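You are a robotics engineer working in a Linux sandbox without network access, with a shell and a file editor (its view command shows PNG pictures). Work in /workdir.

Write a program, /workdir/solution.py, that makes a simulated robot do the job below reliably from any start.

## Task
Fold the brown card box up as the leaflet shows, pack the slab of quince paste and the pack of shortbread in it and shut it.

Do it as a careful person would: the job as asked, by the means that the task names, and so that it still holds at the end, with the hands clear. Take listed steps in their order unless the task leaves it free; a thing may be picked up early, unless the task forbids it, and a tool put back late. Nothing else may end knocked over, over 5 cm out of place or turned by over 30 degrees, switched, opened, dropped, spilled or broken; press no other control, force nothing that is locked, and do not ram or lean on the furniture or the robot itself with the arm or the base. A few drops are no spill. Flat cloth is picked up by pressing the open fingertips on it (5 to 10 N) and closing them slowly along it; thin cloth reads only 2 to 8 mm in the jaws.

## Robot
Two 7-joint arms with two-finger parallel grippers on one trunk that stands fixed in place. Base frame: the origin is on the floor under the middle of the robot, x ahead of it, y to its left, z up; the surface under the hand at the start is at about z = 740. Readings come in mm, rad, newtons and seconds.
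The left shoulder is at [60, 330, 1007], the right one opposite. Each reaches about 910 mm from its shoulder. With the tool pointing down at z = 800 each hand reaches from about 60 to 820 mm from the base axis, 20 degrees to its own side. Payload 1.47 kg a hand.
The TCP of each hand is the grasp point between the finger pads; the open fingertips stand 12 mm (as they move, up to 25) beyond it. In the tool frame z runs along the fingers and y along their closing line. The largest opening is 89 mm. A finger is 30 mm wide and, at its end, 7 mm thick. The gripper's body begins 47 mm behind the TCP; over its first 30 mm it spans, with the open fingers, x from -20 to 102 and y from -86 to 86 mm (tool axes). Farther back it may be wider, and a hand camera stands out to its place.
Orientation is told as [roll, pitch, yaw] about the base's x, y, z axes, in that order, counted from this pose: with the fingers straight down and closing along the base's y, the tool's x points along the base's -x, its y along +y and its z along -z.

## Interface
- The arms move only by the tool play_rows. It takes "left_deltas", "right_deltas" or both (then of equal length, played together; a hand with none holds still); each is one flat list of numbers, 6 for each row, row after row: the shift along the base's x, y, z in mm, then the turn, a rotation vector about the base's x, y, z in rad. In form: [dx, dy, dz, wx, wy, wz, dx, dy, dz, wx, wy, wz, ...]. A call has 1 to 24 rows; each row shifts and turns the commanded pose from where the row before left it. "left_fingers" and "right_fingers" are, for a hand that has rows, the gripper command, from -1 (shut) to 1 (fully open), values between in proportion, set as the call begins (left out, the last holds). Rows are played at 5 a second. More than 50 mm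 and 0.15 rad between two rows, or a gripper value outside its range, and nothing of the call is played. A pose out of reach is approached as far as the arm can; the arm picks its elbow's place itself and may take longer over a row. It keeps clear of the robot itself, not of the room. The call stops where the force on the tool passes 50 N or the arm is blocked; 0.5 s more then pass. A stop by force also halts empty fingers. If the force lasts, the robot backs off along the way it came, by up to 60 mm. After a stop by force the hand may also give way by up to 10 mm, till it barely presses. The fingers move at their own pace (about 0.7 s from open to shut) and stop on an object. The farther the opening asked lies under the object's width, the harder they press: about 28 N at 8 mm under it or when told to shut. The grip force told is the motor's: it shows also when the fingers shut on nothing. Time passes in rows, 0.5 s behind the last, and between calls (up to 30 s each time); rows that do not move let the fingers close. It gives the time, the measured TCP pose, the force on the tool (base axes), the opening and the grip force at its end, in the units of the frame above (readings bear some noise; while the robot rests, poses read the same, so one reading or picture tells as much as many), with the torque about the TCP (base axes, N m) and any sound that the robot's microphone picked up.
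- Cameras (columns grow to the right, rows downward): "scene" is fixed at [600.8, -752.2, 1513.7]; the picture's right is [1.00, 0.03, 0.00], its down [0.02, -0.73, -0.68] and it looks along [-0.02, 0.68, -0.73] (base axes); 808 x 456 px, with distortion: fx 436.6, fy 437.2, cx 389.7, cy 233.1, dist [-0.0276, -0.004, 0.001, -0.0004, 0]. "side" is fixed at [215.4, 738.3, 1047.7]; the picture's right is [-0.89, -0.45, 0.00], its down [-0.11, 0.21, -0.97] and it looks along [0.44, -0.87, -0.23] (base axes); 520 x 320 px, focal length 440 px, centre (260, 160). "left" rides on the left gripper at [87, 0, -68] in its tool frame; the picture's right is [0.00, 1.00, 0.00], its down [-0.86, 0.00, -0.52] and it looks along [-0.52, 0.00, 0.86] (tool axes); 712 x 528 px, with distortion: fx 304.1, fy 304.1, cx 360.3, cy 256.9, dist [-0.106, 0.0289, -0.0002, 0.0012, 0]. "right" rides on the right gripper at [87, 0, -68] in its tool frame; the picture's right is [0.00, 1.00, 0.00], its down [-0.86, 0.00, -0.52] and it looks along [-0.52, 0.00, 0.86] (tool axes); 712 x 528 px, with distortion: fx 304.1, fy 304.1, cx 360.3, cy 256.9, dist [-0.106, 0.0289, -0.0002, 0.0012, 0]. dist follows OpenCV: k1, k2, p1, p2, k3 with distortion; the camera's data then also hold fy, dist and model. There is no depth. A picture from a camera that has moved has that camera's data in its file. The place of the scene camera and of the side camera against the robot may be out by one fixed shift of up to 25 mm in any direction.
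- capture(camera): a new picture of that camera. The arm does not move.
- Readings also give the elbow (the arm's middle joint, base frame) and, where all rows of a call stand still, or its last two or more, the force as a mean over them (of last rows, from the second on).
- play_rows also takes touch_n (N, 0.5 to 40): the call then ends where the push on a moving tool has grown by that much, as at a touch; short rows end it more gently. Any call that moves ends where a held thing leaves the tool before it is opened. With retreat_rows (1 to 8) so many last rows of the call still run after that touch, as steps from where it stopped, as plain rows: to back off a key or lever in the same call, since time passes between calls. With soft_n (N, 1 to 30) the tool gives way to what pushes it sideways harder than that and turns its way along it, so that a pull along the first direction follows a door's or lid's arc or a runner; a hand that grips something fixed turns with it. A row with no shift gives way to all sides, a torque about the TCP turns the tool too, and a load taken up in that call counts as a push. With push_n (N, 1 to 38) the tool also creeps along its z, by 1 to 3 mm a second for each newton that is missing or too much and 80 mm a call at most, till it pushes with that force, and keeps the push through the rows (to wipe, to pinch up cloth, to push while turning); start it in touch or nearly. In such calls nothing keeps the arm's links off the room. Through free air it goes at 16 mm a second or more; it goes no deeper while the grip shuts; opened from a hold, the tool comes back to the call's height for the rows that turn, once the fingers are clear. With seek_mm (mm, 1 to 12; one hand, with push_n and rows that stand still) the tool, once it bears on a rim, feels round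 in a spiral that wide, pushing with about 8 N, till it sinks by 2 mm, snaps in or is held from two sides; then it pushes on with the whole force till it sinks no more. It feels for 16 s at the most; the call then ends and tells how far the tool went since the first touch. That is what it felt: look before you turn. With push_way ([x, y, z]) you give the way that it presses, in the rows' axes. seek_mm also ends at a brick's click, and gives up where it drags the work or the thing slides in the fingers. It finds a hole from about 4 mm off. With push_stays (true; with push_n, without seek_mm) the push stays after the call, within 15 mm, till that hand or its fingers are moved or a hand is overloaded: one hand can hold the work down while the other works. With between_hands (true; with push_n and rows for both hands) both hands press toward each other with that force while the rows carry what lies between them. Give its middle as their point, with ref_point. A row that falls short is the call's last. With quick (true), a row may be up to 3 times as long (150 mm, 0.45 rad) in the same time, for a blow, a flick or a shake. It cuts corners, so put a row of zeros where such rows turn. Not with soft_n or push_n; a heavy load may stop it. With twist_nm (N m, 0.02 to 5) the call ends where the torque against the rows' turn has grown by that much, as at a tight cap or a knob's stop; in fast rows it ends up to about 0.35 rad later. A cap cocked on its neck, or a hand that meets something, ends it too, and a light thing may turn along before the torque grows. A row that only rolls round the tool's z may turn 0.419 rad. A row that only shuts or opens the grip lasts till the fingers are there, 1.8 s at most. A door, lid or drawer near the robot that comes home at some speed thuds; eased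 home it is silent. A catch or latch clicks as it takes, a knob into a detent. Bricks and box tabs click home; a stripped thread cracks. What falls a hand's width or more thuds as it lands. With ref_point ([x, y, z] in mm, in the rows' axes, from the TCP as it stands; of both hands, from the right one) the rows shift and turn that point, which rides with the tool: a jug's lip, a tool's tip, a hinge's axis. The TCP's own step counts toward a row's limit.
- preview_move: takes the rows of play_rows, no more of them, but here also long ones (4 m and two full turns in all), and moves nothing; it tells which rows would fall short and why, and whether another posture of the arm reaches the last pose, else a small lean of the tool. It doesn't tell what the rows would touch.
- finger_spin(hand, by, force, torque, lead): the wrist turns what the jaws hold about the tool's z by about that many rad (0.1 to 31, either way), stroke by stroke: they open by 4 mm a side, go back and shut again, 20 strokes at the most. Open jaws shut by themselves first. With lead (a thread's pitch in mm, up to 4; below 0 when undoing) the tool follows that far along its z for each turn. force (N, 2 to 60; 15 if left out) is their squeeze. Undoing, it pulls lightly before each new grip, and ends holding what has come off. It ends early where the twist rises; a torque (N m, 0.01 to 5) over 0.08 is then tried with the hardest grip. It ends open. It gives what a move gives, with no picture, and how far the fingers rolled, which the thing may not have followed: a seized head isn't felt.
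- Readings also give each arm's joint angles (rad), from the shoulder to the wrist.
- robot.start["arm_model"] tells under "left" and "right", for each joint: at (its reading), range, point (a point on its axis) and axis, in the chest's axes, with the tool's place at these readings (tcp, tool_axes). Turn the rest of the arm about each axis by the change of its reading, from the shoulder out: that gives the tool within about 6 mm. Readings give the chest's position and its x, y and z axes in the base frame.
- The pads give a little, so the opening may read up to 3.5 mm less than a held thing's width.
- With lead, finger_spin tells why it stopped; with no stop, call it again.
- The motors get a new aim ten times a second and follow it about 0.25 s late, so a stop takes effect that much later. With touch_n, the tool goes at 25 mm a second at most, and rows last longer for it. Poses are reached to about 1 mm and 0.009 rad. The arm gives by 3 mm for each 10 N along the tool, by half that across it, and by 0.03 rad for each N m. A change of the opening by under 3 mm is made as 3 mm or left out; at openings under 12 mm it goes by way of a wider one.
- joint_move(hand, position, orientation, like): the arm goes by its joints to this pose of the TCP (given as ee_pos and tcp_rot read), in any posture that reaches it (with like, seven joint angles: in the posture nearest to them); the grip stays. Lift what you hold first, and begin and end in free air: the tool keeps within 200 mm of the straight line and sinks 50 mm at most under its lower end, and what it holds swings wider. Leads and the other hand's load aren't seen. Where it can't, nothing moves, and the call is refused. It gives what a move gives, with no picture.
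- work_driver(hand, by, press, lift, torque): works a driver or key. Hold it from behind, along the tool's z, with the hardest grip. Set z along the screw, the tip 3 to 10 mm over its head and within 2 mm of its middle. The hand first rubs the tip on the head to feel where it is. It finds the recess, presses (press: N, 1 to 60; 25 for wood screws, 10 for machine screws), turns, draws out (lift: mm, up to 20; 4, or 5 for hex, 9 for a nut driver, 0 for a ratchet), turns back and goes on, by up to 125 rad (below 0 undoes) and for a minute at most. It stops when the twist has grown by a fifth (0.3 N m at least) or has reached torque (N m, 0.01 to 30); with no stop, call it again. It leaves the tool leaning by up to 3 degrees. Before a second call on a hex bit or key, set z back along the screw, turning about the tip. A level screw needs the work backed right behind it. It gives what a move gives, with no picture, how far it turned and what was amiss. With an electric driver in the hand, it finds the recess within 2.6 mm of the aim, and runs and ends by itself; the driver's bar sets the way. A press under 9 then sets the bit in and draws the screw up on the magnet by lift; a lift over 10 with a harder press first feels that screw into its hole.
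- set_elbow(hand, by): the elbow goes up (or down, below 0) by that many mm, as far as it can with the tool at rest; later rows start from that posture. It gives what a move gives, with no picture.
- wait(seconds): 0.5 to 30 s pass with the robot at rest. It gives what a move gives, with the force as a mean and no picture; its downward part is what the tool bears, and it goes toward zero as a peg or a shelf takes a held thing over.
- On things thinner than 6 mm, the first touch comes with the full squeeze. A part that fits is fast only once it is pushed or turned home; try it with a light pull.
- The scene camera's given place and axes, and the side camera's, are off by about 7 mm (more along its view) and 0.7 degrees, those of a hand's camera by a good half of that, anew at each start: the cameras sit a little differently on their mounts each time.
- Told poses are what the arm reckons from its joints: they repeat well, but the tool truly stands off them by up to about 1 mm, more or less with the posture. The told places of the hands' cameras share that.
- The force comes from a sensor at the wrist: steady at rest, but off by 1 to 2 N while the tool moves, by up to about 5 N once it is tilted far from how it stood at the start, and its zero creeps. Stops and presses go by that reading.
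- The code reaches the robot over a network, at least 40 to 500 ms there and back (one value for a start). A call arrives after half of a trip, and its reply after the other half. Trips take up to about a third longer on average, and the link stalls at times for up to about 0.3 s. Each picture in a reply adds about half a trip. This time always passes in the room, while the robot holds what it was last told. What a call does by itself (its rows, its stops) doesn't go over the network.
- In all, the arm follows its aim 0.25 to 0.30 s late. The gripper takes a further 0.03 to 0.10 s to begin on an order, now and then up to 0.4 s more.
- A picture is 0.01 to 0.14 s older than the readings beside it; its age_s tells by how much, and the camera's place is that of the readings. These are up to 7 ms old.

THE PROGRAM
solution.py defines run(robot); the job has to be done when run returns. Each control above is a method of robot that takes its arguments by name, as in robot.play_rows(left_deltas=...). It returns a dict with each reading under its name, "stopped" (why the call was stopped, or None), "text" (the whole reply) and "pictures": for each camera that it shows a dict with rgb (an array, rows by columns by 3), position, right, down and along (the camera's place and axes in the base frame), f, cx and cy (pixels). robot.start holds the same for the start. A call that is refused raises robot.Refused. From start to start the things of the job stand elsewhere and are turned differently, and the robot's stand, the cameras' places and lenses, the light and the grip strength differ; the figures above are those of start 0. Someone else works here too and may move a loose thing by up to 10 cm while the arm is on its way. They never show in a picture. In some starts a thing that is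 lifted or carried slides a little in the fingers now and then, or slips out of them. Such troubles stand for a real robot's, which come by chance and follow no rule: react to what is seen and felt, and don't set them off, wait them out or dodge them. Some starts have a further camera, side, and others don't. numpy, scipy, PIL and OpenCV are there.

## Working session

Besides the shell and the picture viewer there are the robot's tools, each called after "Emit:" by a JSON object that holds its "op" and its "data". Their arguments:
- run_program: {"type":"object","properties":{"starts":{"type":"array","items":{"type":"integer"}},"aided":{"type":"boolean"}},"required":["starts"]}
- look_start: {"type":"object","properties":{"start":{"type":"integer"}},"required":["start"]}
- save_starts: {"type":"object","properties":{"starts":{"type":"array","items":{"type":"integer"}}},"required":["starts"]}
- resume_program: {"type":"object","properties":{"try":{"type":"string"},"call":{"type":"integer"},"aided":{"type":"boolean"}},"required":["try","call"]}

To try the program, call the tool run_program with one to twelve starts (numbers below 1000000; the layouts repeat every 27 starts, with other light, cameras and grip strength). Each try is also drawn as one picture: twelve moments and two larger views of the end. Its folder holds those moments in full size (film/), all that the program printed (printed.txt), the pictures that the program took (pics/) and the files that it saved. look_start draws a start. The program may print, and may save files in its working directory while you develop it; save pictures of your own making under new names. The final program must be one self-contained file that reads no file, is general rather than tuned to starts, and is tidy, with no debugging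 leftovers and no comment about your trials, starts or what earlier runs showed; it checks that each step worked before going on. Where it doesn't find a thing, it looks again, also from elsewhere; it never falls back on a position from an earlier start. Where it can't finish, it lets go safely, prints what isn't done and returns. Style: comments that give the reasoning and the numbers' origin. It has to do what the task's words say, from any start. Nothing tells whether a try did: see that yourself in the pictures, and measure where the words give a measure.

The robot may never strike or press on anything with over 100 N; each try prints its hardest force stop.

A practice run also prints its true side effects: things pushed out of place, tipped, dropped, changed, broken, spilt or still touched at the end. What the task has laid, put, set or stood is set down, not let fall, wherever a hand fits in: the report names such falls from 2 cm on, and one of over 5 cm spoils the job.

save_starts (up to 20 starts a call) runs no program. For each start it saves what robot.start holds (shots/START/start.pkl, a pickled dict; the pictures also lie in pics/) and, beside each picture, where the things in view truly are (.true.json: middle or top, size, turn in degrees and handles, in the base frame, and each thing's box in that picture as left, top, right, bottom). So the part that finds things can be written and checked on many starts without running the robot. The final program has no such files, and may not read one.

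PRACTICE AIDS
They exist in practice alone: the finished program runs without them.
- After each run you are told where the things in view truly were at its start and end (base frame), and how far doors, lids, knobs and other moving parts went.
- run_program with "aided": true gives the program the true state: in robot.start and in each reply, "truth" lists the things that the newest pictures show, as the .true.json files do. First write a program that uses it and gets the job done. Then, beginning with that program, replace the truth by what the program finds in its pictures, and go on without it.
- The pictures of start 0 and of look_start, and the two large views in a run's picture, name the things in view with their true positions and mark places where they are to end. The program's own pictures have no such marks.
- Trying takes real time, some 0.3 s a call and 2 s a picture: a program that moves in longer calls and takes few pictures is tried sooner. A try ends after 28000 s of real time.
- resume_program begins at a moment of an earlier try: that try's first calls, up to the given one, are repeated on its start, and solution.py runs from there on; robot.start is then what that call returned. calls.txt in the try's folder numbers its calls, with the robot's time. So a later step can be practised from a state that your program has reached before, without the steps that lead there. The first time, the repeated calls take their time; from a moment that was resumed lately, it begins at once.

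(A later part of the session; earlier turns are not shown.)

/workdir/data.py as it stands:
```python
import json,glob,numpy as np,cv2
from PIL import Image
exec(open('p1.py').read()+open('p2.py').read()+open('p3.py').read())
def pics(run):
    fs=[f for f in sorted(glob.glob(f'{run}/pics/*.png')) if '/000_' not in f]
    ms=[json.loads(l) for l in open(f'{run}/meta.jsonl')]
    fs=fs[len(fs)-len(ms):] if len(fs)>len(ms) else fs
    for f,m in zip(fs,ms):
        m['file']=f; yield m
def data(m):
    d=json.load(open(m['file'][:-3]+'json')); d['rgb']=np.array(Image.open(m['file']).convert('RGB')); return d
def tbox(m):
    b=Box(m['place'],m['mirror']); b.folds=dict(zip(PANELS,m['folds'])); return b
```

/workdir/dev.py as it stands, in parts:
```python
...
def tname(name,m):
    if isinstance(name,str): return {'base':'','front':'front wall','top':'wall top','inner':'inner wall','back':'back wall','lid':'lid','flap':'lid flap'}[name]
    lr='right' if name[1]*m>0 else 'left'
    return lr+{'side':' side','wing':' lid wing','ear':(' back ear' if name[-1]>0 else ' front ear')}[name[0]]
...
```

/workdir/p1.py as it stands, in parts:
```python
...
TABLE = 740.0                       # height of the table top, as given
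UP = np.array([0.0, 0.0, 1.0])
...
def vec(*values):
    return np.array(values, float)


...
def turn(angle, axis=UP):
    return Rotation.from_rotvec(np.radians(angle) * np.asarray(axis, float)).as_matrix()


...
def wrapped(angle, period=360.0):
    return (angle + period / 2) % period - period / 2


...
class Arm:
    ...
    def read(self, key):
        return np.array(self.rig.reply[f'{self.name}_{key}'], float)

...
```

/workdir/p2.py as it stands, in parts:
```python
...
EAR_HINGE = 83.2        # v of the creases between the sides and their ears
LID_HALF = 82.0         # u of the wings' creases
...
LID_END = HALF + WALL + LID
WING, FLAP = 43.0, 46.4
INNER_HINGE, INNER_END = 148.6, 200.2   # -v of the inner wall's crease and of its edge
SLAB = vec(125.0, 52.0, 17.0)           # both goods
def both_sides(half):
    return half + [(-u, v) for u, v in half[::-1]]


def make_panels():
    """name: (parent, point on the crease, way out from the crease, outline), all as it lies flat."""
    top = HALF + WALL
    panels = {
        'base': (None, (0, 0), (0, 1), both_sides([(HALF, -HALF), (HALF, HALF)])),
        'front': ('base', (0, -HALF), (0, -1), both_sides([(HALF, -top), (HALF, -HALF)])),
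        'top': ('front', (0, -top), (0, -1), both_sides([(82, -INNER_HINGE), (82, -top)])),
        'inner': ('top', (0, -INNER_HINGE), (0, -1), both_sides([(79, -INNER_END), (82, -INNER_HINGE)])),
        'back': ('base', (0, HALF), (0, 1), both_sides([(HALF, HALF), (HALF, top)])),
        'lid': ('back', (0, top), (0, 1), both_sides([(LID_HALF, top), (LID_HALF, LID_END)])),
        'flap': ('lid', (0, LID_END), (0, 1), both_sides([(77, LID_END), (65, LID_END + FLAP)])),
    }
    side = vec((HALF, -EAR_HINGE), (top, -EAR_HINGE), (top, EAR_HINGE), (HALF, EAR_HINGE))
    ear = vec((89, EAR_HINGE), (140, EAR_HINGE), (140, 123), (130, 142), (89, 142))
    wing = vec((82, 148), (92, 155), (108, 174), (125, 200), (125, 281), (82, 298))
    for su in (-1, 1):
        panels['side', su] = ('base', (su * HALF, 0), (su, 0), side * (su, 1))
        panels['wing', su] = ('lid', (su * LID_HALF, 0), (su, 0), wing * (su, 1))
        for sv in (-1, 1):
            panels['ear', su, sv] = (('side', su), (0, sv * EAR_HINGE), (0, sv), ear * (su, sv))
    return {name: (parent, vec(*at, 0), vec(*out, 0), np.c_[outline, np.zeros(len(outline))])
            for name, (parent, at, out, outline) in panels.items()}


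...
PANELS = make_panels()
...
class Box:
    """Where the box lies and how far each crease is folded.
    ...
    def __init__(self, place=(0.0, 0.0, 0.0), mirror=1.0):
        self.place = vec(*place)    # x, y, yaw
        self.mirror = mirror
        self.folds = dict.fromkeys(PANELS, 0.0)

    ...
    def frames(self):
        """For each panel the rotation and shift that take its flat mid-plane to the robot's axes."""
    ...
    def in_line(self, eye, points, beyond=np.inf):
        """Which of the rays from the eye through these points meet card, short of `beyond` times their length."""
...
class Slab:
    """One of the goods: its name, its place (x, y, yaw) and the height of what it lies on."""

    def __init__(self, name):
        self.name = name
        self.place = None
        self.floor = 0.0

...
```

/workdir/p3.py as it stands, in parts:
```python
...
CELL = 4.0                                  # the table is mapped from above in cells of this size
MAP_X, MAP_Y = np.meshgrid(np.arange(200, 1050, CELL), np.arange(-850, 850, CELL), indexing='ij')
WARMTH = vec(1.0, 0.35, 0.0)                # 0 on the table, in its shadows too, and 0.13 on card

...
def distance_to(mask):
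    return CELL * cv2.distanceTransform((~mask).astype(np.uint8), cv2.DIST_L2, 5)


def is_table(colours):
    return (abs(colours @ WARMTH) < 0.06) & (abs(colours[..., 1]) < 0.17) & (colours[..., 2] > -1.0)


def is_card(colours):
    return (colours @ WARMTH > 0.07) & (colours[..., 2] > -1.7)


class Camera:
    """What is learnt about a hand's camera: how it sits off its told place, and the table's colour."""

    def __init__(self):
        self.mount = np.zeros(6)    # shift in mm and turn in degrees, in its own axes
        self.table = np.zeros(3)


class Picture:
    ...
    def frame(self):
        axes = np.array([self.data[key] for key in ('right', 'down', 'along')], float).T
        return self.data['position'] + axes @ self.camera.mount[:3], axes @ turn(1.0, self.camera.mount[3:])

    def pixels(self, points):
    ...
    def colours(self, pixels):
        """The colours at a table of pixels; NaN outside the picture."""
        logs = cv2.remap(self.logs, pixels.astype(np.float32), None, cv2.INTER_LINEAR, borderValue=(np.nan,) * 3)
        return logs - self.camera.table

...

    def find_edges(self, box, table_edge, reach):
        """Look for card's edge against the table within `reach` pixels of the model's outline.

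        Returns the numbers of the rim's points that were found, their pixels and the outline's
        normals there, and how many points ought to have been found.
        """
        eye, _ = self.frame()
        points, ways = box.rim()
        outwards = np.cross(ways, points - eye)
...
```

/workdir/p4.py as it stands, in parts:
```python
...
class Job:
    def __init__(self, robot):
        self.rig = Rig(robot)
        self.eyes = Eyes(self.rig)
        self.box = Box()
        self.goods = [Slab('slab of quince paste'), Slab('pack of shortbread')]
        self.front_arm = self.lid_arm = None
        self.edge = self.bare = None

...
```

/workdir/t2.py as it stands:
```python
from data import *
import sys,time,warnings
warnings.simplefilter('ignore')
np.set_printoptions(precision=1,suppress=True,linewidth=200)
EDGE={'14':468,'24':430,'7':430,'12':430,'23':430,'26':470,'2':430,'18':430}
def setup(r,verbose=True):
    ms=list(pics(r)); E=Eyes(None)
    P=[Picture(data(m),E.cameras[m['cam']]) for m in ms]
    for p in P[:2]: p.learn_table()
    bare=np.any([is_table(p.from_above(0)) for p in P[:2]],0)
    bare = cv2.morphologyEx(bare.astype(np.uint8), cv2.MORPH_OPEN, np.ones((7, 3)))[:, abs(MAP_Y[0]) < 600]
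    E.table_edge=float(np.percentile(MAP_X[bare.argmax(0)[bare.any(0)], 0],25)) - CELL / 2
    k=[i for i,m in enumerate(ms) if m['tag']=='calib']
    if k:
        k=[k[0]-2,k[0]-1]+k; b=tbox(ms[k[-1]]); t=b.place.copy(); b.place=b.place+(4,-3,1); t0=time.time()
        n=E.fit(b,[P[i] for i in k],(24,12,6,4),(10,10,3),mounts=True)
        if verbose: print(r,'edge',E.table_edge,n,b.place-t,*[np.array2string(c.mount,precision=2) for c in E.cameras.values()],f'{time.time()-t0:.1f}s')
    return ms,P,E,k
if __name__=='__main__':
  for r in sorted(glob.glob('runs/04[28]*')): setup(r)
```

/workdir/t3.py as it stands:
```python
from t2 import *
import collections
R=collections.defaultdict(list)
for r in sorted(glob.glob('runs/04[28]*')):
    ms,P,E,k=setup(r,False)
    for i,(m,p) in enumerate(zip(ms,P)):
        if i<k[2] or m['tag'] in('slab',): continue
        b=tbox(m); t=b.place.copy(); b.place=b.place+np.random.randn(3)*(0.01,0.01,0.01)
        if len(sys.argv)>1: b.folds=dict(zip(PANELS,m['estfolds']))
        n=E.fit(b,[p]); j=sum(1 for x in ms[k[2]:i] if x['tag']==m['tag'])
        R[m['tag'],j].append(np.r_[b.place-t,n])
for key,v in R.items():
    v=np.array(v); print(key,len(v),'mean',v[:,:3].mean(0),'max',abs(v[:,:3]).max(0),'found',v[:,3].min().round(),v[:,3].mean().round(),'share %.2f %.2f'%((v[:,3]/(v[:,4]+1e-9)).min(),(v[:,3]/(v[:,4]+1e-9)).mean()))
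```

```bash
cd /workdir && python3 - <<'E'
s=open('p2.py').read()
s=s.replace("WING, FLAP = 43.0, 46.4","WING, FLAP = 46.7, 46.7")
s=s.replace("INNER_HINGE, INNER_END = 148.6, 200.2","INNER_HINGE, INNER_END = 148.6, 201.2")
s=s.replace("both_sides([(82, -INNER_HINGE), (82, -top)])","both_sides([(83.6, -INNER_HINGE), (83.6, -top)])")
s=s.replace("both_sides([(79, -INNER_END), (82, -INNER_HINGE)])","both_sides([(80.5, -INNER_END), (83.6, -INNER_HINGE)])")
s=s.replace("both_sides([(LID_HALF, top), (LID_HALF, LID_END)])","both_sides([(83.1, top), (83.1, LID_END)])")
s=s.replace("both_sides([(77, LID_END), (65, LID_END + FLAP)])","both_sides([(77.3, LID_END), (65.2, LID_END + FLAP)])")
s=s.replace("ear = vec((89, EAR_HINGE), (140, EAR_HINGE), (140, 123), (130, 142), (89, 142))","ear = vec((89, EAR_HINGE), (139.5, EAR_HINGE), (139.5, 123), (129.4, 143), (89, 143))")
s=s.replace("wing = vec((82, 148), (92, 155), (108, 174), (125, 200), (125, 281), (82, 298))","wing = vec((0, 146), (10, 150.2), (26, 163.8), (39, 184), (WING, 200.4), (WING, 279.8), (0, 298.4)) + (LID_HALF, 0)\n    tab = vec((27, -INNER_END), (60, -INNER_END), (60, -204), (27, -204))")
s=s.replace("""        for sv in (-1, 1):
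            panels['ear'""","""        panels['tab', su] = ('inner', (0, -INNER_END), (0, -1), tab * (su, 1))
        for sv in (-1, 1):
            panels['ear'""")
open('p2.py','w').write(s)
s=open('dev.py').read()
s=s.replace("    lr='right'","    if name[0]=='tab': return 'none'\n    lr='right'")
open('dev.py','w').write(s)
s=open('data.py').read()
s=s.replace("b.folds=dict(zip(PANELS,m['folds'])); return b","b.folds.update(fo(m['folds'])); return b\ndef fo(f): return dict(zip([n for n in PANELS if len(f)>15 or n[0]!='tab'],f))")
open('data.py','w').write(s)
E
sed -i "s/b.folds=dict(zip(PANELS,m\['estfolds'\]))/b.folds.update(fo(m['estfolds']))/" t3.py; python3 t2.py; python3 t3.py | awk '{printf "%s\n",$0}' | cut -c1-110
```

```text
runs/042_start18 edge 406.0 (1236, 1266) [ 0.6  0.2 -0.1] [-0.91  1.55  3.43  0.11  0.57 -0.1 ] [-4.43 -2.   -1.39 -0.13 -0.13  0.14] 0.7s
runs/042_start2 edge 402.0 (1212, 1262) [-0.6 -0.4 -0.1] [-2.27 -3.07  2.43 -0.05  0.05 -0.01] [ 1.53  4.82 -5.71  0.12  0.41  0.2 ] 0.7s
runs/048_start12 edge 454.0 (1210, 1248) [ 0.2 -0.8  0.1] [ 1.11  4.84  2.95 -0.19  0.16 -0.15] [-1.79 -3.29  7.56 -0.2  -0.07 -0.27] 0.7s
runs/048_start14 edge 454.0 (1214, 1245) [ 0.2  0.6 -0.1] [-0.15  0.37  1.21  0.23  0.12 -0.04] [-1.82 -0.34  8.93  0.19  0.07 -0.16] 0.8s
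runs/048_start23 edge 354.0 (1249, 1284) [-0.2 -0.  -0.1] [-1.55 -1.86 -0.27  0.04  0.43  0.14] [ 4.58  0.72 -5.46 -0.08  0.15  0.16] 0.8s
runs/048_start24 edge 358.0 (1851, 1888) [0.2 0.  0.3] [-1.69  2.23  2.5  -0.36  0.06  0.18] [-5.78 -1.25 -5.2   0.1   0.29 -0.22] 0.8s
runs/048_start26 edge 506.0 (1280, 1309) [0.2 0.6 0.1] [-3.97  3.11 -4.25  0.09  0.06 -0.67] [0.08 0.9  0.42 0.06 0.   0.14] 0.8s
runs/048_start7 edge 454.0 (1238, 1267) [0.6 0.3 0.1] [ 1.81 -0.26  1.56  0.19 -0.18 -0.19] [-3.13 -2.02  2.25  0.02 -0.03 -0.1 ] 0.7s
('calib', 0) 8 mean [ 0.1 -0.2  0. ] max [0.9 1.2 0.3] found 127.0 146.0 share 0.98 0.99
('calib', 1) 8 mean [0.5 0.1 0. ] max [1.3 0.5 0.4] found 134.0 164.0 share 0.97 0.98
('calib', 2) 8 mean [ 0.  -0.2 -0. ] max [0.5 1.2 0.3] found 125.0 139.0 share 0.96 0.98
('calib', 3) 8 mean [ 0.3  0.2 -0. ] max [0.9 1.2 0.2] found 104.0 113.0 share 0.96 0.98
('calib', 4) 8 mean [0.5 0.2 0. ] max [1.  1.  0.3] found 124.0 143.0 share 0.93 0.95
('calib', 5) 8 mean [ 0.2  0.1 -0. ] max [0.7 1.1 0.3] found 149.0 161.0 share 0.93 0.96
('prehold', 0) 8 mean [-0.7  0.2 -0. ] max [1.3 2.2 0.3] found 85.0 95.0 share 0.94 0.95
('preprise', 0) 8 mean [0.1 0.1 0. ] max [0.7 1.1 0.2] found 98.0 137.0 share 0.59 0.83
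('prised', 0) 8 mean [0.5 0.  0. ] max [1.4 1.1 0.3] found 59.0 76.0 share 0.38 0.54
('folded', 0) 8 mean [ 0.1  0.1 -0. ] max [0.8 1.1 0.3] found 75.0 102.0 share 0.51 0.67
('preprise', 1) 7 mean [ 0.1 -0.  -0. ] max [1.3 1.1 0.2] found 42.0 87.0 share 0.42 0.71
('prised', 1) 7 mean [ 0.3 -0.1 -0. ] max [1.  1.4 0.5] found 11.0 28.0 share 0.20 0.55
('folded', 1) 7 mean [ 0.4  0.3 -0. ] max [1.  1.2 0.2] found 119.0 137.0 share 0.69 0.81
('prehold', 1) 7 mean [-0.4  0.2 -0. ] max [1.  1.6 0.3] found 71.0 79.0 share 0.66 0.75
('preear', 0) 7 mean [ 0.3 -0.1 -0. ] max [0.8 1.1 0.2] found 150.0 178.0 share 0.75 0.87
('ear', 0) 7 mean [-0.6 -0.2  0. ] max [1.4 0.8 0.3] found 45.0 51.0 share 0.87 0.88
('preear', 1) 7 mean [-0.8 -0.2  0.1] max [1.1 0.9 0.6] found 72.0 74.0 share 0.73 0.75
('ear', 1) 7 mean [-0.5  0.1  0.1] max [1.2 0.7 0.5] found 68.0 74.0 share 0.60 0.80
('preear', 2) 7 mean [0.1 0.2 0. ] max [0.7 2.6 0.3] found 49.0 62.0 share 0.58 0.69
('ear', 2) 7 mean [0.6 0.1 0.1] max [1.  0.7 0.4] found 115.0 131.0 share 0.75 0.89
('preear', 3) 7 mean [ 0.3 -0.  -0. ] max [1.1 1.4 0.3] found 91.0 119.0 share 0.66 0.83
('ear', 3) 7 mean [ 0.5 -0.   0.1] max [1.2 0.5 0.5] found 28.0 45.0 share 0.76 0.85
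('prehold', 2) 7 mean [-0.9  0.4  0. ] max [1.3 1.9 0.4] found 85.0 88.0 share 0.96 0.97
('preprise', 2) 7 mean [ 1.1 -0.2 -0. ] max [1.6 1.4 0.3] found 72.0 89.0 share 0.73 0.77
('prised', 2) 7 mean [ 1.  -0.4  0. ] max [2.3 1.6 0.3] found 35.0 59.0 share 0.42 0.57
('walltop', 0) 7 mean [ 0.2 -0.  -0.1] max [1.6 1.1 0.2] found 39.0 54.0 share 0.45 0.57
('tucked', 0) 6 mean [-0.4 -0.1 -0. ] max [1.  0.4 0.2] found 22.0 48.0 share 0.49 0.65
('tray', 0) 2 mean [ 1.6  0.1 -0. ] max [2.7 0.4 0.2] found 36.0 54.0 share 0.40 0.48
('prehold', 3) 2 mean [0.4 0.4 0.1] max [0.7 0.8 0.2] found 106.0 122.0 share 0.93 0.96
('preprise', 3) 3 mean [ 0.7 -0.   0. ] max [1.1 0.2 0.3] found 90.0 146.0 share 0.56 0.77
('prised', 3) 2 mean [0.2 0.  0. ] max [0.6 0.2 0.2] found 87.0 91.0 share 0.75 0.80
('folded', 2) 2 mean [ 0.3 -0.4 -0. ] max [0.6 0.5 0.2] found 141.0 145.0 share 0.78 0.80
('preprise', 4) 2 mean [-1.2  0.3  0.1] max [1.4 1.1 0.2] found 250.0 255.0 share 0.76 0.84
('prised', 4) 2 mean [0.3 0.4 0. ] max [0.4 1.  0.3] found 96.0 113.0 share 0.86 0.90
('folded', 3) 2 mean [0.3 0.1 0.1] max [0.4 0.7 0.2] found 183.0 188.0 share 0.83 0.85
('preprise', 5) 2 mean [0.9 0.  0.2] max [1.5 0.5 0.3] found 86.0 90.0 share 0.78 0.79
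('prised', 5) 2 mean [ 0.7 -0.   0.1] max [0.9 0.5 0.2] found 70.0 76.0 share 0.69 0.71
('folded', 4) 2 mean [1.1 0.  0.1] max [1.2 0.2 0.3] found 70.0 80.0 share 0.70 0.71
('prehold', 4) 2 mean [-0.6  0.2  0.1] max [0.8 1.2 0.2] found 100.0 104.0 share 0.74 0.81
('prepinch', 0) 2 mean [0.2 0.2 0.1] max [0.8 0.5 0.1] found 84.0 106.0 share 0.54 0.54
('backwall', 0) 2 mean [1.6 0.4 0.1] max [1.8 3.3 0.6] found 57.0 81.0 share 0.31 0.37
('inhand', 0) 2 mean [ 0.1 -0.5 -0. ] max [0.7 0.6 0.2] found 42.0 62.0 share 0.42 0.57
('placed', 0) 2 mean [ 0.3 -0.5  0. ] max [0.8 0.7 0.3] found 51.0 72.0 share 0.66 0.67
('inhand', 1) 2 mean [ 0.7  0.7 -0.1] max [1.9 1.1 0.2] found 33.0 37.0 share 0.31 0.39
('placed', 1) 2 mean [0.7 0.3 0.2] max [1.2 0.5 0.4] found 67.0 90.0 share 0.44 0.53
('prehold', 5) 2 mean [-0.6  0.2  0.1] max [1.  1.4 0.3] found 86.0 100.0 share 0.68 0.75
('preshut', 0) 2 mean [ 0.9  0.1 -0.1] max [0.9 0.4 0.4] found 145.0 186.0 share 0.64 0.73
('shut', 0) 2 mean [1.1 0.2 0.1] max [1.4 1.  0.3] found 210.0 232.0 share 0.85 0.86
('shut', 1) 2 mean [-0.8 -0.1  0.1] max [0.8 0.9 0.4] found 81.0 104.0 share 0.78 0.85
```

```bash
cd /workdir && cat > t7.py <<'E'
from t2 import *
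r=sys.argv[1]; ms,P,E,k=setup(r,False)
cases=[('folded',0,('side',1),1),('folded',1,('side',-1),1),('ear',0,('ear',-1,-1),1),('ear',1,('ear',1,-1),1),('ear',2,('ear',1,1),1),('ear',3,('ear',-1,1),1),('walltop',0,'inner',3),('folded',2,('wing',1),4),('folded',3,('wing',-1),4),('folded',4,'flap',1),('backwall',0,'flap',1)]
rows=[]
for tag,j,name,e in cases:
    i=[i for i,m in enumerate(ms) if m['tag']==tag][j]; m,p=ms[i],P[i]; b=tbox(m)
    R,s=b.frames()[name]; o=PANELS[name][3]; a,c=o[e],o[(e+1)%len(o)]; L=np.linalg.norm(c-a)
    t=np.arange(0,170,1/5); z=np.arange(-6,6,1/5)
    W=(a+t[None,:,None]*(c-a)/L+z[:,None,None]*UP)@R.T+s
    im=cv2.remap(p.data['rgb'],p.pixels(W).astype('f4'),None,cv2.INTER_LINEAR); im[:,int(L*5):]=255; rows.append(im)
    g=p.colours(p.pixels(W))[20:40,:int(L*5),2]; g=np.nan_to_num(g-np.nanmean(g,1)[:,None])
    ps=np.arange(4,12,.05); A=np.array([abs((g*np.exp(2j*np.pi*t[:g.shape[1]]/q)).mean(1)).max() for q in ps])
    print(tag,name,round(b.folds[name]),round(L),ps[A.argmax()].round(2),A.max().round(3))
Image.fromarray(np.vstack(rows)).save('m.png')
E
python3 t7.py runs/048_start14
```

```text
folded ('side', 1) 81 166 7.65 0.167
folded ('side', -1) 82 166 7.65 0.225
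ear ('ear', -1, -1) 86 40 7.8 0.24
ear ('ear', 1, -1) 85 40 7.8 0.354
ear ('ear', 1, 1) 88 40 7.95 0.303
ear ('ear', -1, 1) 88 40 7.8 0.247
walltop inner 2 161 11.05 0.035
folded ('wing', 1) 91 79 7.7 0.26
folded ('wing', -1) 91 79 5.4 0.118
folded flap 62 130 8.2 0.018
backwall flap 58 130 10.95 0.004
```

View /workdir/m.png

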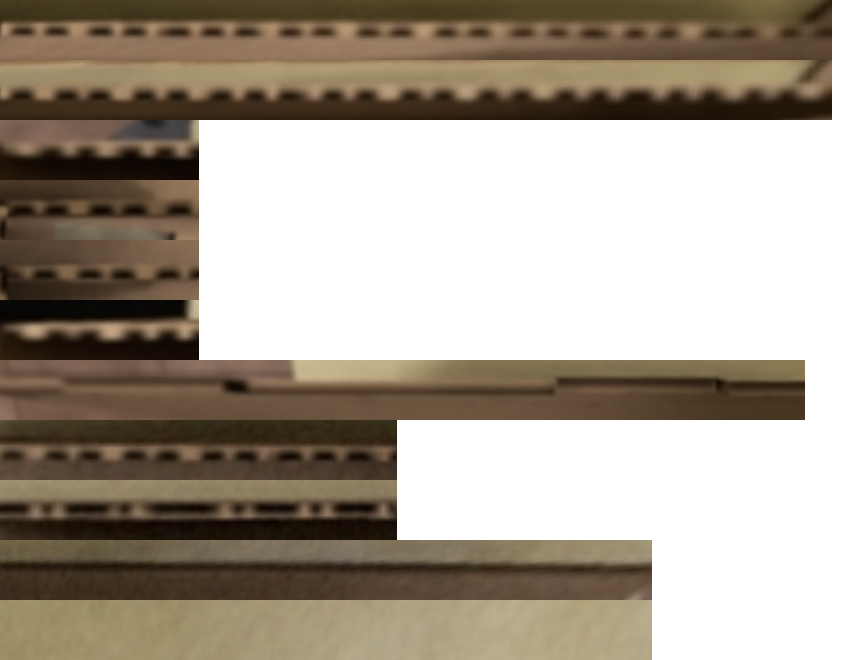

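```bash
cd /workdir && cat > t8.py <<'E'
from t2 import *
A,B=np.meshgrid(np.arange(-85,85.1,.5),np.arange(-45,45.1,.5))
rows={}
for r in sorted(glob.glob('runs/04[28]*')):
    ms,P,E,k=setup(r,False)
    for i,(m,p) in enumerate(zip(ms,P)):
        for n in('slab of quince paste','pack of shortbread'):
            if n in m['T'] and (m['tag'] in('slab','placed','inhand') or i<2):
                t=m['T'][n]; W=np.dstack([A,B,0*A+8.5])@turn(t['yaw']).T+t['centre']
                px=p.pixels(W)
                if not(10<px[90,170,0]<700 and 10<px[90,170,1]<500) or np.linalg.norm(p.frame()[0]-t['centre'])>(560 if i<2 else 260): continue
                rows.setdefault((n,m['tag']),[]).append(cv2.remap(p.data['rgb'],px.astype('f4'),None,cv2.INTER_LINEAR))
ims=[]
for key in sorted(rows):
    v=rows[key][:5]; v+= [0*v[0]]*(5-len(v)); ims.append(np.hstack(v))
im=np.vstack(ims); Image.fromarray(cv2.resize(im,None,fx=.75,fy=.75,interpolation=cv2.INTER_AREA)).save('m.png'); print(sorted(rows))
E
python3 t8.py
```

```text
[('pack of shortbread', 'inhand'), ('pack of shortbread', 'placed'), ('pack of shortbread', 'slab'), ('pack of shortbread', 'survey'), ('slab of quince paste', 'inhand'), ('slab of quince paste', 'placed'), ('slab of quince paste', 'slab'), ('slab of quince paste', 'survey')]
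```

View /workdir/m.png

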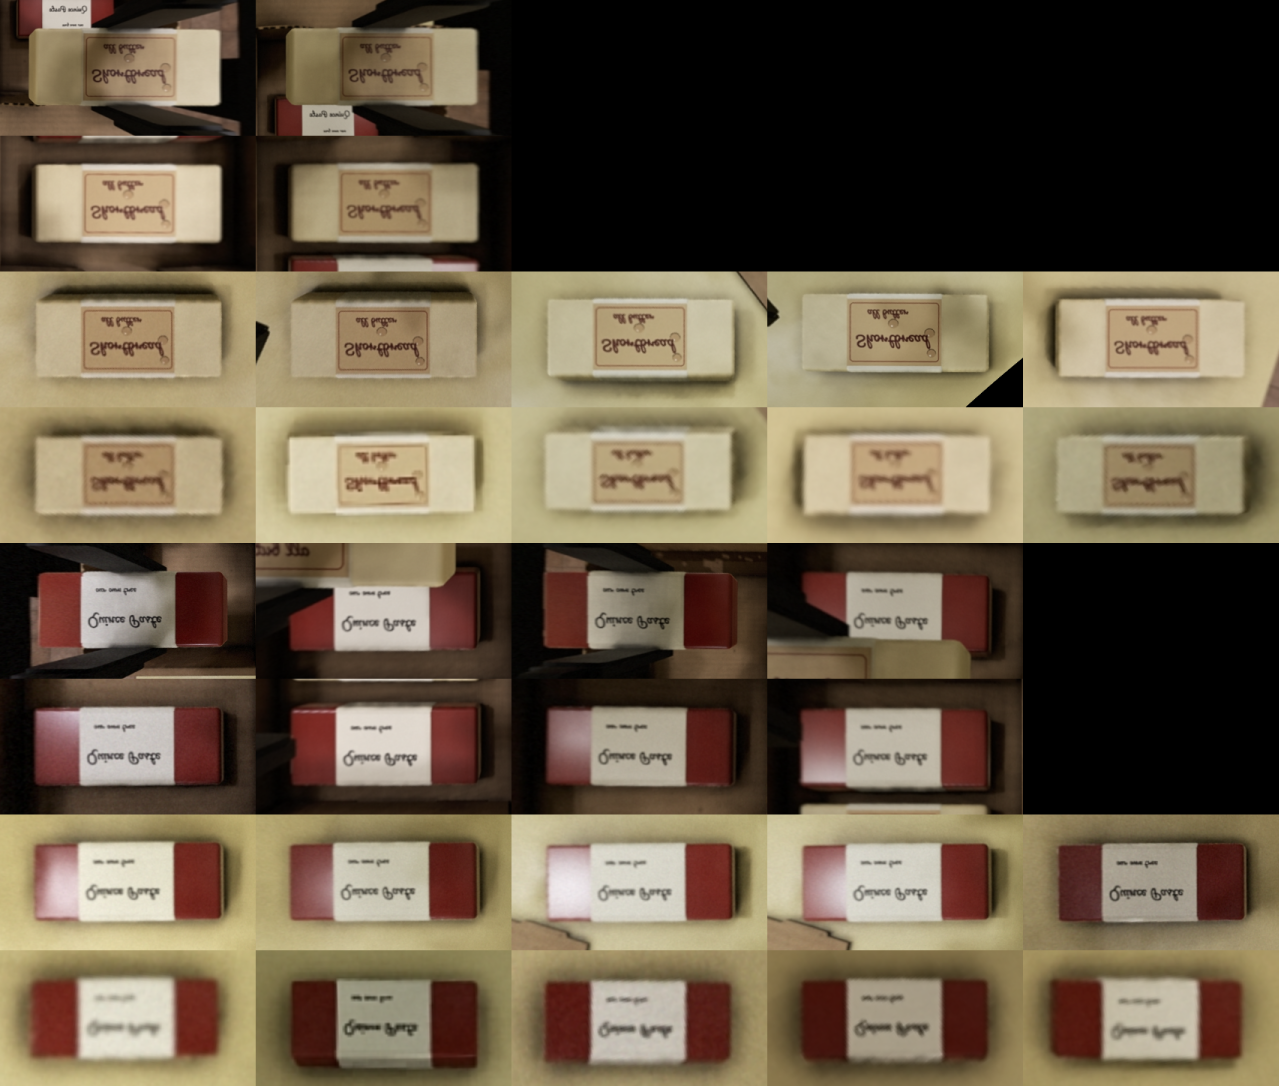

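```bash
cd /workdir && python3 - <<'E'
s=open('p3.py').read()
s=s.replace('''class Camera:''','''def cardness(colours):
    """1 on card, -1 on the table, 0 on anything else."""
    return (is_card(colours) * 1.0 - is_table(colours))[..., None]


def toned(colours):
    """Colours weighted so that hue counts most, and neither glare nor deep shade outweighs the rest."""
    return np.nan_to_num(np.clip(colours, (-0.15, -0.15, -0.9), (0.3, 0.3, 0.3)) * (3.0, 3.0, 1.0))


def grid(halves, cell):
    """Level points, `cell` apart, out to these distances along x and y."""
    x, y = np.meshgrid(*[cell * np.arange(-(half // cell), half // cell + 1) for half in halves], indexing='ij')
    return np.dstack([x, y, np.zeros(x.shape)])


def box_pattern(box):
    """The box from above: 1 in a band inside its outline, -1 in a band outside."""
    upright = Box()
    upright.folds = box.folds
    points = grid((170, 380), CELL) + TABLE * UP
    card = upright.in_line(1e5 * UP, points.reshape(-1, 3)).reshape(points.shape[:2])
    card = cv2.morphologyEx(card.astype(np.uint8), cv2.MORPH_CLOSE, np.ones((3, 3))) > 0
    return (np.where(card, 1.0, -1.0) * (distance_to(card) + distance_to(~card) <= 24))[..., None]


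def slab_pattern(slab, cell):
    """A slab from above, with 7 mm of the shaded table or card round it."""
    points = abs(grid(SLAB[:2] / 2 + 7, cell)[..., :2])
    pattern = vec(0.03, -0.02, -0.28) if slab.floor == 0 else vec(0.15, 0.03, -1.0)
    for halves, colour in ((SLAB[:2] / 2, slab.ends), ((31.5, 26), (-0.06, 0.25, 0.05)), ((29.5, 22.5), slab.label)):
        share = np.clip((halves - points) / cell + 0.5, 0, 1).prod(2)[..., None]
        pattern = (1 - share) * pattern + share * colour
    return toned(pattern)


class Camera:''')
s=s.replace('''    def find_edges(self''','''    def match(self, pattern, feature, cell, centre, span, yaws):
        """Best correlation of a level pattern within `span` of a point, and its place (x, y, yaw)."""
        points = grid(span + cell * (np.array(pattern.shape[:2]) // 2), cell)
        results = []
        for yaw in yaws:
            view = feature(self.colours(self.pixels(centre + points @ turn(yaw).T)))
            scores = cv2.matchTemplate(view.astype(np.float32), pattern.astype(np.float32), cv2.TM_CCOEFF_NORMED)
            best = np.unravel_index(scores.argmax(), scores.shape)
            spot = centre + turn(yaw) @ points[tuple(np.add(best, np.array(pattern.shape[:2]) // 2))]
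            results.append((float(scores[best]), np.r_[spot[:2], yaw]))
        return max(results, key=lambda result: result[0])

    def find_slab(self, slab, centre, span, yaws):
        """Search coarsely, then finely. Returns the correlation and the place."""
        score, place = 0.0, np.r_[centre[:2], 0.0]
        for cell, turns in ((CELL, yaws), (2.0, np.arange(-6, 7, 1.5)), (0.75, np.arange(-1.5, 1.6, 0.5))):
            score, place = self.match(slab_pattern(slab, cell), toned, cell, np.r_[place[:2], centre[2]], span, place[2] + turns)
            span = 2 * cell
        return score, place

    def fluted_fold(self, box, name, angles):
        """The fold at which the panel's outer edge best shows a row of flutes, and their contrast."""
        corners, before = PANELS[name][3], box.folds[name]
        corners = corners[abs(corners[:, 0]) == abs(corners[:, 0]).max()]
        edge = np.linspace(*corners, int(np.linalg.norm(corners[1] - corners[0]) / (FLUTE / 8)))[4:-4]
        contrasts = []
        for box.folds[name] in angles:
            rotation, shift = box.frames()[name]
            light = self.colours(self.pixels(edge @ rotation.T + shift)[None])[0, :, 2]
            ripple = np.minimum(abs(light[4:-4] - (light[:-8] + light[8:]) / 2), 0.5)
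            seen = np.isfinite(ripple) & (np.maximum(light[4:-4], light[8:]) > -1.3)
            contrasts.append(ripple[seen].sum() / max(seen.sum(), len(ripple) / 2))
        box.folds[name] = before
        best = np.maximum(np.array(contrasts) - 0.7 * max(contrasts), 1e-9)
        return float(best @ angles / best.sum()), max(contrasts)

    def find_edges(self''')
s=s.replace("WARMTH =","FLUTE = 7.7                                 # pitch of the flutes that show in the card's cut edges\nWARMTH =")
open('p3.py','w').write(s)
s=open('p2.py').read()
s=s.replace('''    def __init__(self, name):
        self.name = name
''','''    def __init__(self, name, ends, label):
        self.name = name
        self.ends, self.label = vec(*ends), vec(*label)     # colours, as told under "Seeing"
''')
open('p2.py','w').write(s)
s=open('p4.py').read()
s=s.replace("""        self.goods = [Slab('slab of quince paste'), Slab('pack of shortbread')]""","""        self.goods = [Slab('slab of quince paste', (0.7, 0.12, -1.1), (-0.06, 0.25, -0.05)),
                      Slab('pack of shortbread', (-0.01, 0.08, 0.04), (0.13, 0.01, -0.3))]""")
open('p4.py','w').write(s)
E
cat > t9.py <<'E'
from t2 import *
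import collections
R=collections.defaultdict(list)
G=[Slab('slab of quince paste', (0.7, 0.12, -1.1), (-0.06, 0.25, -0.05)),Slab('pack of shortbread', (-0.01, 0.08, 0.04), (0.13, 0.01, -0.3))]
for r in sorted(glob.glob('runs/04[28]*')):
    ms,P,E,k=setup(r,False); cnt=collections.Counter()
    for i,(m,p) in enumerate(zip(ms,P)):
        j=cnt[m['tag']]; cnt[m['tag']]+=1; b=tbox(m)
        name={'folded':[('side',1),('side',-1),('wing',1),('wing',-1),None],'ear':[('ear',-1,-1),('ear',1,-1),('ear',1,1),('ear',-1,1)]}
        name['preear']=name['ear']; name['preprise']=[('side',1),('side',-1)]+[None]*9
        if m['tag'] in name and name[m['tag']][j]:
            n=name[m['tag']][j]; a,c=p.fluted_fold(b,n,np.arange(55,115,1.)); R[m['tag'],n].append((a-b.folds[n] if 'pre' not in m['tag'] else 0,c*10))
        if i<2:
            t0=time.time(); sc,pl=p.match(box_pattern(Box()),cardness,CELL,vec(600,0,743),400,np.arange(0,360,4))
            d=pl-b.place; d[2]=wrapped(d[2]+90*(1-b.mirror)); R['box',m['cam']].append((*d,sc*10,time.time()-t0))
        for g in G:
            if g.name not in m['T']: continue
            t=m['T'][g.name]; px=p.pixels(vec(*t['centre'])); own=(m['cam']=='left')==(t['centre'][1]>0); t0=time.time()
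            g.floor=round(t['centre'][2]-748.5)*(t['centre'][2]>750)
            if i<2: sc,pl=p.find_slab(g,vec(620,300*(1 if m['cam']=='left' else -1),757),450,np.arange(0,180,7.5)); tag='survey'+str(own)
            elif m['tag'] in('slab','placed','inhand') and np.linalg.norm(p.frame()[0]-t['centre'])<260: sc,pl=p.find_slab(g,vec(*t['centre'])+(9,-7,8.5),60,np.arange(0,180,7.5)); tag=m['tag']
            else: continue
            d=pl-(*t['centre'][:2],t['yaw']); d[2]=wrapped(d[2],180); R[tag,g.name[:4]].append((*d,sc*10,time.time()-t0))
for key in sorted(R,key=str):
    v=np.array(R[key]); print(key,len(v),'min',v.min(0),'max',v.max(0))
    if 'False' in key[0]: print('  wrong:',v[abs(v[:,:2]).max(1)>15,3])
E
python3 t9.py
```

```text
('box', 'left') 8 min [-2.9 -1.9 -1.8  3.2  0.6] max [1.8 2.4 0.8 4.8 0.9]
('box', 'right') 8 min [-2.8 -1.9 -1.8  3.6  0.6] max [1.4 2.9 0.8 5.  0.9]
('ear', ('ear', -1, -1)) 7 min [-1.2  3.6] max [3.3 4.5]
('ear', ('ear', -1, 1)) 7 min [1.3 3.9] max [4.9 4.4]
('ear', ('ear', 1, -1)) 7 min [-2.3  4.4] max [2.3 5. ]
('ear', ('ear', 1, 1)) 7 min [0.  4.1] max [4.9 4.7]
('folded', ('side', -1)) 7 min [0.2 3.6] max [1.8 4.4]
('folded', ('side', 1)) 8 min [-0.3  0.4] max [71.8  4.3]
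('folded', ('wing', -1)) 2 min [-0.3  3.7] max [-0.   4.2]
('folded', ('wing', 1)) 2 min [0.3 3.6] max [1.3 4.4]
('inhand', 'pack') 2 min [0.2 1.  0.  5.1 0.1] max [1.  1.  0.5 5.2 0.1]
('inhand', 'slab') 4 min [-2.3 -1.  -1.   7.7  0.1] max [0.2 1.  1.5 8.1 0.1]
('placed', 'pack') 2 min [-1.   0.2  0.   8.   0.1] max [-1.   0.2  0.   8.4  0.1]
('placed', 'slab') 4 min [-1.7 -0.3 -0.5  8.2  0.1] max [-0.3  1.   1.   9.3  0.1]
('preear', ('ear', -1, -1)) 7 min [0. 1.] max [0.  1.7]
('preear', ('ear', -1, 1)) 7 min [0.  0.8] max [0.  1.7]
('preear', ('ear', 1, -1)) 7 min [0.  0.7] max [0.  1.3]
('preear', ('ear', 1, 1)) 7 min [0.  0.7] max [0.  1.5]
('preprise', ('side', -1)) 7 min [0.  0.3] max [0.  0.6]
('preprise', ('side', 1)) 8 min [0.  0.4] max [0.  0.5]
('slab', 'pack') 18 min [-3.2 -2.8  0.   5.4  0.1] max [-0.1  1.4  0.5  7.1  0.1]
('slab', 'slab') 8 min [-1.7 -0.4 -0.5  6.3  0.1] max [-0.4  0.8  0.5  9.   0.1]
('surveyFalse', 'pack') 8 min [ -44.8 -885.   -76.5    4.2    0.3] max [301.9   1.6  89.    6.7   0.3]
  wrong: [4.3 4.3 4.2 4.2 4.8 4.4]
('surveyFalse', 'slab') 8 min [-253.3  278.4  -64.5    4.8    0.3] max [ 241.2 1236.4   48.     5.8    0.3]
  wrong: [5.2 5.8 5.8 5.4 5.3 5.1 4.8 5.3]
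('surveyTrue', 'pack') 8 min [-3.1 -0.8 -0.5  6.8  0.3] max [0.  1.6 0.5 7.7 0.3]
('surveyTrue', 'slab') 8 min [-1.6 -0.1 -0.5  8.7  0.3] max [1.4 2.7 0.5 9.2 0.4]
```

```bash
cd /workdir && python3 - <<'E'
s=open('t9.py').read()
a=s.index("        name={"); b=s.index("        for g in G:")
s=s[:a]+s[b:]
s=s.replace("R[tag,g.name[:4]].append((*d,sc*10,time.time()-t0))","""pts=grid((60,20),2.); c=toned(p.colours(p.pixels(pts@turn(pl[2]).T+(*pl[:2],757+g.floor)))); a=abs(pts[...,0])
            R[tag[:6]+str(abs(d[:2]).max()<15),g.name[:4]].append((sc*10,*(10*(np.median(c[a>35],0)-toned(g.ends))),*(10*(np.median(c[a<28],0)-toned(g.label)))))""")
s=s.replace("    if 'False' in key[0]: print('  wrong:',v[abs(v[:,:2]).max(1)>15,3])","    if 'False' in key[0]: print(v)")
s=s.replace("            else: continue","            elif m['tag'] in('slab',) and i%2: sc,pl=p.find_slab(g,vec(*p.frame()[0][:2],757)+(-80,150,0),60,np.arange(0,180,7.5)); tag='other'\n            else: continue")
open('t10.py','w').write(s)
E
python3 t10.py
```

```text
('inhandTrue', 'pack') 2 min [ 5.1  0.5 -0.3 -2.2 -0.6  1.1 -2.7] max [ 5.2  0.6 -0.1 -1.6 -0.4  1.2 -2.3]
('inhandTrue', 'slab') 4 min [ 7.7  0.  -1.   0.   0.2 -1.9 -3.5] max [8.1 0.  1.8 0.  1.1 0.5 1.2]
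('otherFalse', 'pack') 4 min [ 2.8  0.2 -2.4 -2.5 -1.8 -4.8 -6. ] max [ 4.3  1.5 -0.7 -0.3  4.7  0.4 -0. ]
[[ 4.3  0.2 -1.4 -0.3 -0.7  0.1 -0. ]
 [ 2.8  1.5 -1.6 -1.8 -0.7  0.3 -0.4]
 [ 3.4  0.3 -2.4 -0.4 -1.8 -4.8 -5.9]
 [ 3.9  0.6 -0.7 -2.5  4.7  0.4 -6. ]]
('otherFalse', 'slab') 9 min [ 2.7 -9.5 -3.6  3.9  1.  -7.  -0.4] max [ 3.7 -6.8 -0.9  9.2  1.9 -3.7  1. ]
[[ 3.5 -9.5 -1.1  8.6  1.  -3.7  0.4]
 [ 3.3 -9.1 -3.3  8.2  1.3 -4.4  0.3]
 [ 3.6 -6.8 -1.3  5.9  1.6 -5.6  0.1]
 [ 3.7 -7.8 -0.9  7.6  1.6 -5.5  0.9]
 [ 3.2 -9.3 -1.4  9.2  1.4 -4.4  0.9]
 [ 3.3 -9.1 -1.5  3.9  1.5 -5.  -0.4]
 [ 2.7 -9.  -3.6  9.   1.9 -7.   0.8]
 [ 3.2 -9.2 -1.9  9.1  1.5 -5.1  1. ]
 [ 3.  -9.  -2.9  8.4  1.5 -5.7  0.7]]
('placedTrue', 'pack') 2 min [ 8.   0.1  0.8 -1.3 -1.8  0.9  0.6] max [ 8.4  0.4  1.3  0.3 -1.2  1.2  2.3]
('placedTrue', 'slab') 4 min [ 8.2  0.   1.7  0.  -0.  -0.9  0.1] max [9.3 0.  4.4 0.  0.7 0.7 2.1]
('slabTrue', 'pack') 18 min [ 5.4 -0.2 -0.8 -1.5 -2.  -0.7 -0.6] max [ 7.1  0.7  1.3  0.6 -0.8  0.7  2.3]
('slabTrue', 'slab') 8 min [ 6.3 -2.8 -0.8  0.   0.6 -3.2 -2.8] max [ 9.   0.   1.9  3.1  1.  -0.7  1.5]
('surveyFalse', 'pack') 6 min [ 4.2 -1.3 -1.6 -2.8  1.4 -2.8 -6. ] max [ 4.8  0.4  6.5  1.9  5.1 -0.1 -1.7]
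[[ 4.3 -0.1  0.1 -0.7  5.1 -0.5 -6. ]
 [ 4.3 -1.3  6.5  1.9  1.6 -0.4 -1.7]
 [ 4.2 -0.2  0.3 -0.8  5.1 -0.1 -6. ]
 [ 4.2  0.4 -1.6 -2.8  5.1 -2.8 -6. ]
 [ 4.8 -0.8  5.6  0.5  2.  -1.4 -3.8]
 [ 4.4 -1.3  5.9  1.   1.4 -0.6 -2.6]]
('surveyFalse', 'slab') 8 min [ 4.8 -4.5 -8.1  0.  -1.3 -9.6 -8.5] max [ 5.8 -0.2 -2.7  3.4  1.7  0.6  2. ]
[[ 5.2 -0.2 -8.1  0.  -0.9 -7.5 -8.5]
 [ 5.8 -4.4 -5.   2.5  1.7 -6.2  0.8]
 [ 5.8 -3.3 -5.   3.4  0.6 -0.3  2. ]
 [ 5.4 -4.5 -2.7  2.8  1.5 -5.8  1.2]
 [ 5.3 -3.5 -4.4  2.   0.5  0.6  1.6]
 [ 5.1 -1.1 -8.1  0.  -1.3 -8.3 -8.5]
 [ 4.8 -1.6 -8.1  0.  -1.3 -9.6 -8.5]
 [ 5.3 -3.  -5.8  1.3  1.2 -1.7 -0.4]]
('surveyTrue', 'pack') 10 min [ 6.6 -0.1  0.2 -0.2 -1.8 -0.8  0.9] max [ 7.7  0.1  1.   0.4 -1.   0.7  1.8]
('surveyTrue', 'slab') 8 min [ 8.7  0.  -4.1  0.   0.1 -2.2  0.6] max [ 9.2  0.  -1.   0.   0.7 -0.1  2.4]
```

```bash
cd /workdir && python3 - <<'E'
s=open('t10.py').read()
a=s.index("pts=grid"); b=s.index("for key in")
s=s[:a]+"""pts=grid(SLAB[:2]/2+7,2.); raw=p.colours(p.pixels(pts@turn(pl[2]).T+(*pl[:2],757+g.floor))); pat=slab_pattern(g,2.); out=[sc]
            c=toned(raw).astype('f4'); m5=cv2.medianBlur(c,5); top=(abs(pts[...,:2])<=(62,26)).all(2)
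            def ncc(a,b): a=a-a.mean(0); b=b-b.mean(0); return (a*b).sum()/np.sqrt((a*a).sum()*(b*b).sum())
            out+=[ncc(m5.reshape(-1,3),pat.reshape(-1,3)),ncc(m5[top],pat[top]),ncc(m5[top][:,:2],pat[top][:,:2]),np.sqrt(((m5-pat)[top][:,:2]**2).mean()),np.median(np.linalg.norm((c-pat)[top][:,:2],axis=1)),np.percentile(np.linalg.norm((m5-pat)[top][:,:2],axis=1),75)]
            R[g.name[:4],str(abs(d[:2]).max()<15),tag[:6]].append(np.array(out)*10)
for key in sorted(R,key=str):
    v=np.array(R[key]); print(key,len(v),'min',v.min(0),'max',v.max(0))
"""
open('t11.py','w').write(s)
E
python3 t11.py
```

```text
('pack', 'False', 'other') 4 min [2.8 3.1 4.  3.2 1.9 1.2 2.4] max [4.3 4.6 5.7 5.  3.4 3.6 5.9]
('pack', 'False', 'survey') 6 min [4.2 4.4 5.  4.1 3.1 2.4 5.1] max [4.8 5.1 6.  5.3 3.7 5.1 6.7]
('pack', 'True', 'inhand') 2 min [5.1 4.8 4.3 4.2 1.9 2.1 3.1] max [5.2 5.1 4.9 4.6 2.2 2.3 3.6]
('pack', 'True', 'placed') 2 min [8.  8.3 5.8 6.9 1.3 1.4 1.7] max [8.4 8.5 6.4 7.3 1.5 1.7 2.3]
('pack', 'True', 'slab') 18 min [5.4 4.8 5.5 6.  1.2 1.  1.5] max [7.1 6.8 7.5 7.7 1.8 1.9 2.7]
('pack', 'True', 'survey') 10 min [6.6 6.8 6.9 7.1 1.1 0.7 1.3] max [7.7 8.  8.  8.2 1.5 1.5 2.2]
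('slab', 'False', 'other') 9 min [2.7 2.9 2.5 2.2 4.7 5.9 9. ] max [3.7 3.8 4.9 4.6 6.  9.1 9.6]
('slab', 'False', 'survey') 8 min [4.8 4.9 6.3 6.  3.9 5.1 6. ] max [5.8 6.  7.8 8.4 6.4 8.9 9.9]
('slab', 'True', 'inhand') 4 min [7.7 7.9 8.  7.4 1.6 1.  1.6] max [8.1 8.3 9.  9.2 2.8 1.8 3.8]
('slab', 'True', 'placed') 4 min [8.2 8.3 8.5 8.3 1.3 1.1 1.9] max [9.3 9.5 9.5 9.5 2.4 1.6 4.3]
('slab', 'True', 'slab') 8 min [6.3 6.2 6.1 6.1 2.  1.1 2.7] max [9.  9.  9.3 9.1 3.7 3.1 6.7]
('slab', 'True', 'survey') 8 min [8.7 8.8 9.3 9.1 1.6 0.7 2.1] max [9.2 9.3 9.6 9.5 2.5 2.7 4.6]
```

```bash
cd /workdir && cat > t12.py <<'E'
from t2 import *
import collections
np.set_printoptions(precision=2)
R=collections.defaultdict(list); pts=grid((75,39),1.); a,c=abs(pts[...,0]),abs(pts[...,1])
for r in sorted(glob.glob('runs/04[28]*')):
    ms,P,E,k=setup(r,False)
    for i,(m,p) in enumerate(zip(ms,P)):
        for n in('slab of quince paste','pack of shortbread'):
            if n not in m['T']: continue
            t=m['T'][n]; own=(m['cam']=='left')==(t['centre'][1]>0)
            if (i<2 and own) or (m['tag']=='slab' and np.linalg.norm(p.frame()[0]-t['centre'])<260):
                R[n[:4],m['tag']].append(toned(p.colours(p.pixels(pts@turn(t['yaw']).T+(*t['centre'][:2],757))))/(3,3,1))
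ims=[]
for key,v in sorted(R.items()):
    v=np.mean(v,0); print(key,'ends',v[(a>35)&(a<60)&(c<23)].mean(0),'label',v[(a<28)&(c<21)].mean(0),'strip',v[(a<28)&(c>=23)&(c<=25)].mean(0),'ring',v[((a>63)|(c>27))&(a<70)&(c<34)].mean(0))
    ims.append(np.hstack([v[...,0]*400+100,v[...,1]*400+100,v[...,2]*200+190]))
Image.fromarray(cv2.resize(np.hstack(ims).clip(0,255).astype('u1'),None,fx=1.6,fy=1.6)).save('m.png')
E
python3 t12.py
```

```text
('pack', 'slab') ends [-0.    0.09 -0.02] label [ 0.1   0.02 -0.27] strip [-0.02  0.18 -0.03] ring [ 0.02 -0.01 -0.32]
('pack', 'survey') ends [-0.01  0.1   0.05] label [ 0.1   0.01 -0.24] strip [-0.01  0.16 -0.  ] ring [ 0.03 -0.04 -0.34]
('slab', 'slab') ends [ 0.26  0.16 -0.76] label [-0.03  0.19 -0.13] strip [-0.03  0.17 -0.12] ring [ 0.04 -0.05 -0.47]
('slab', 'survey') ends [ 0.3   0.02 -0.9 ] label [-0.04  0.21  0.02] strip [-0.04  0.18 -0.01] ring [ 0.07 -0.06 -0.51]
```

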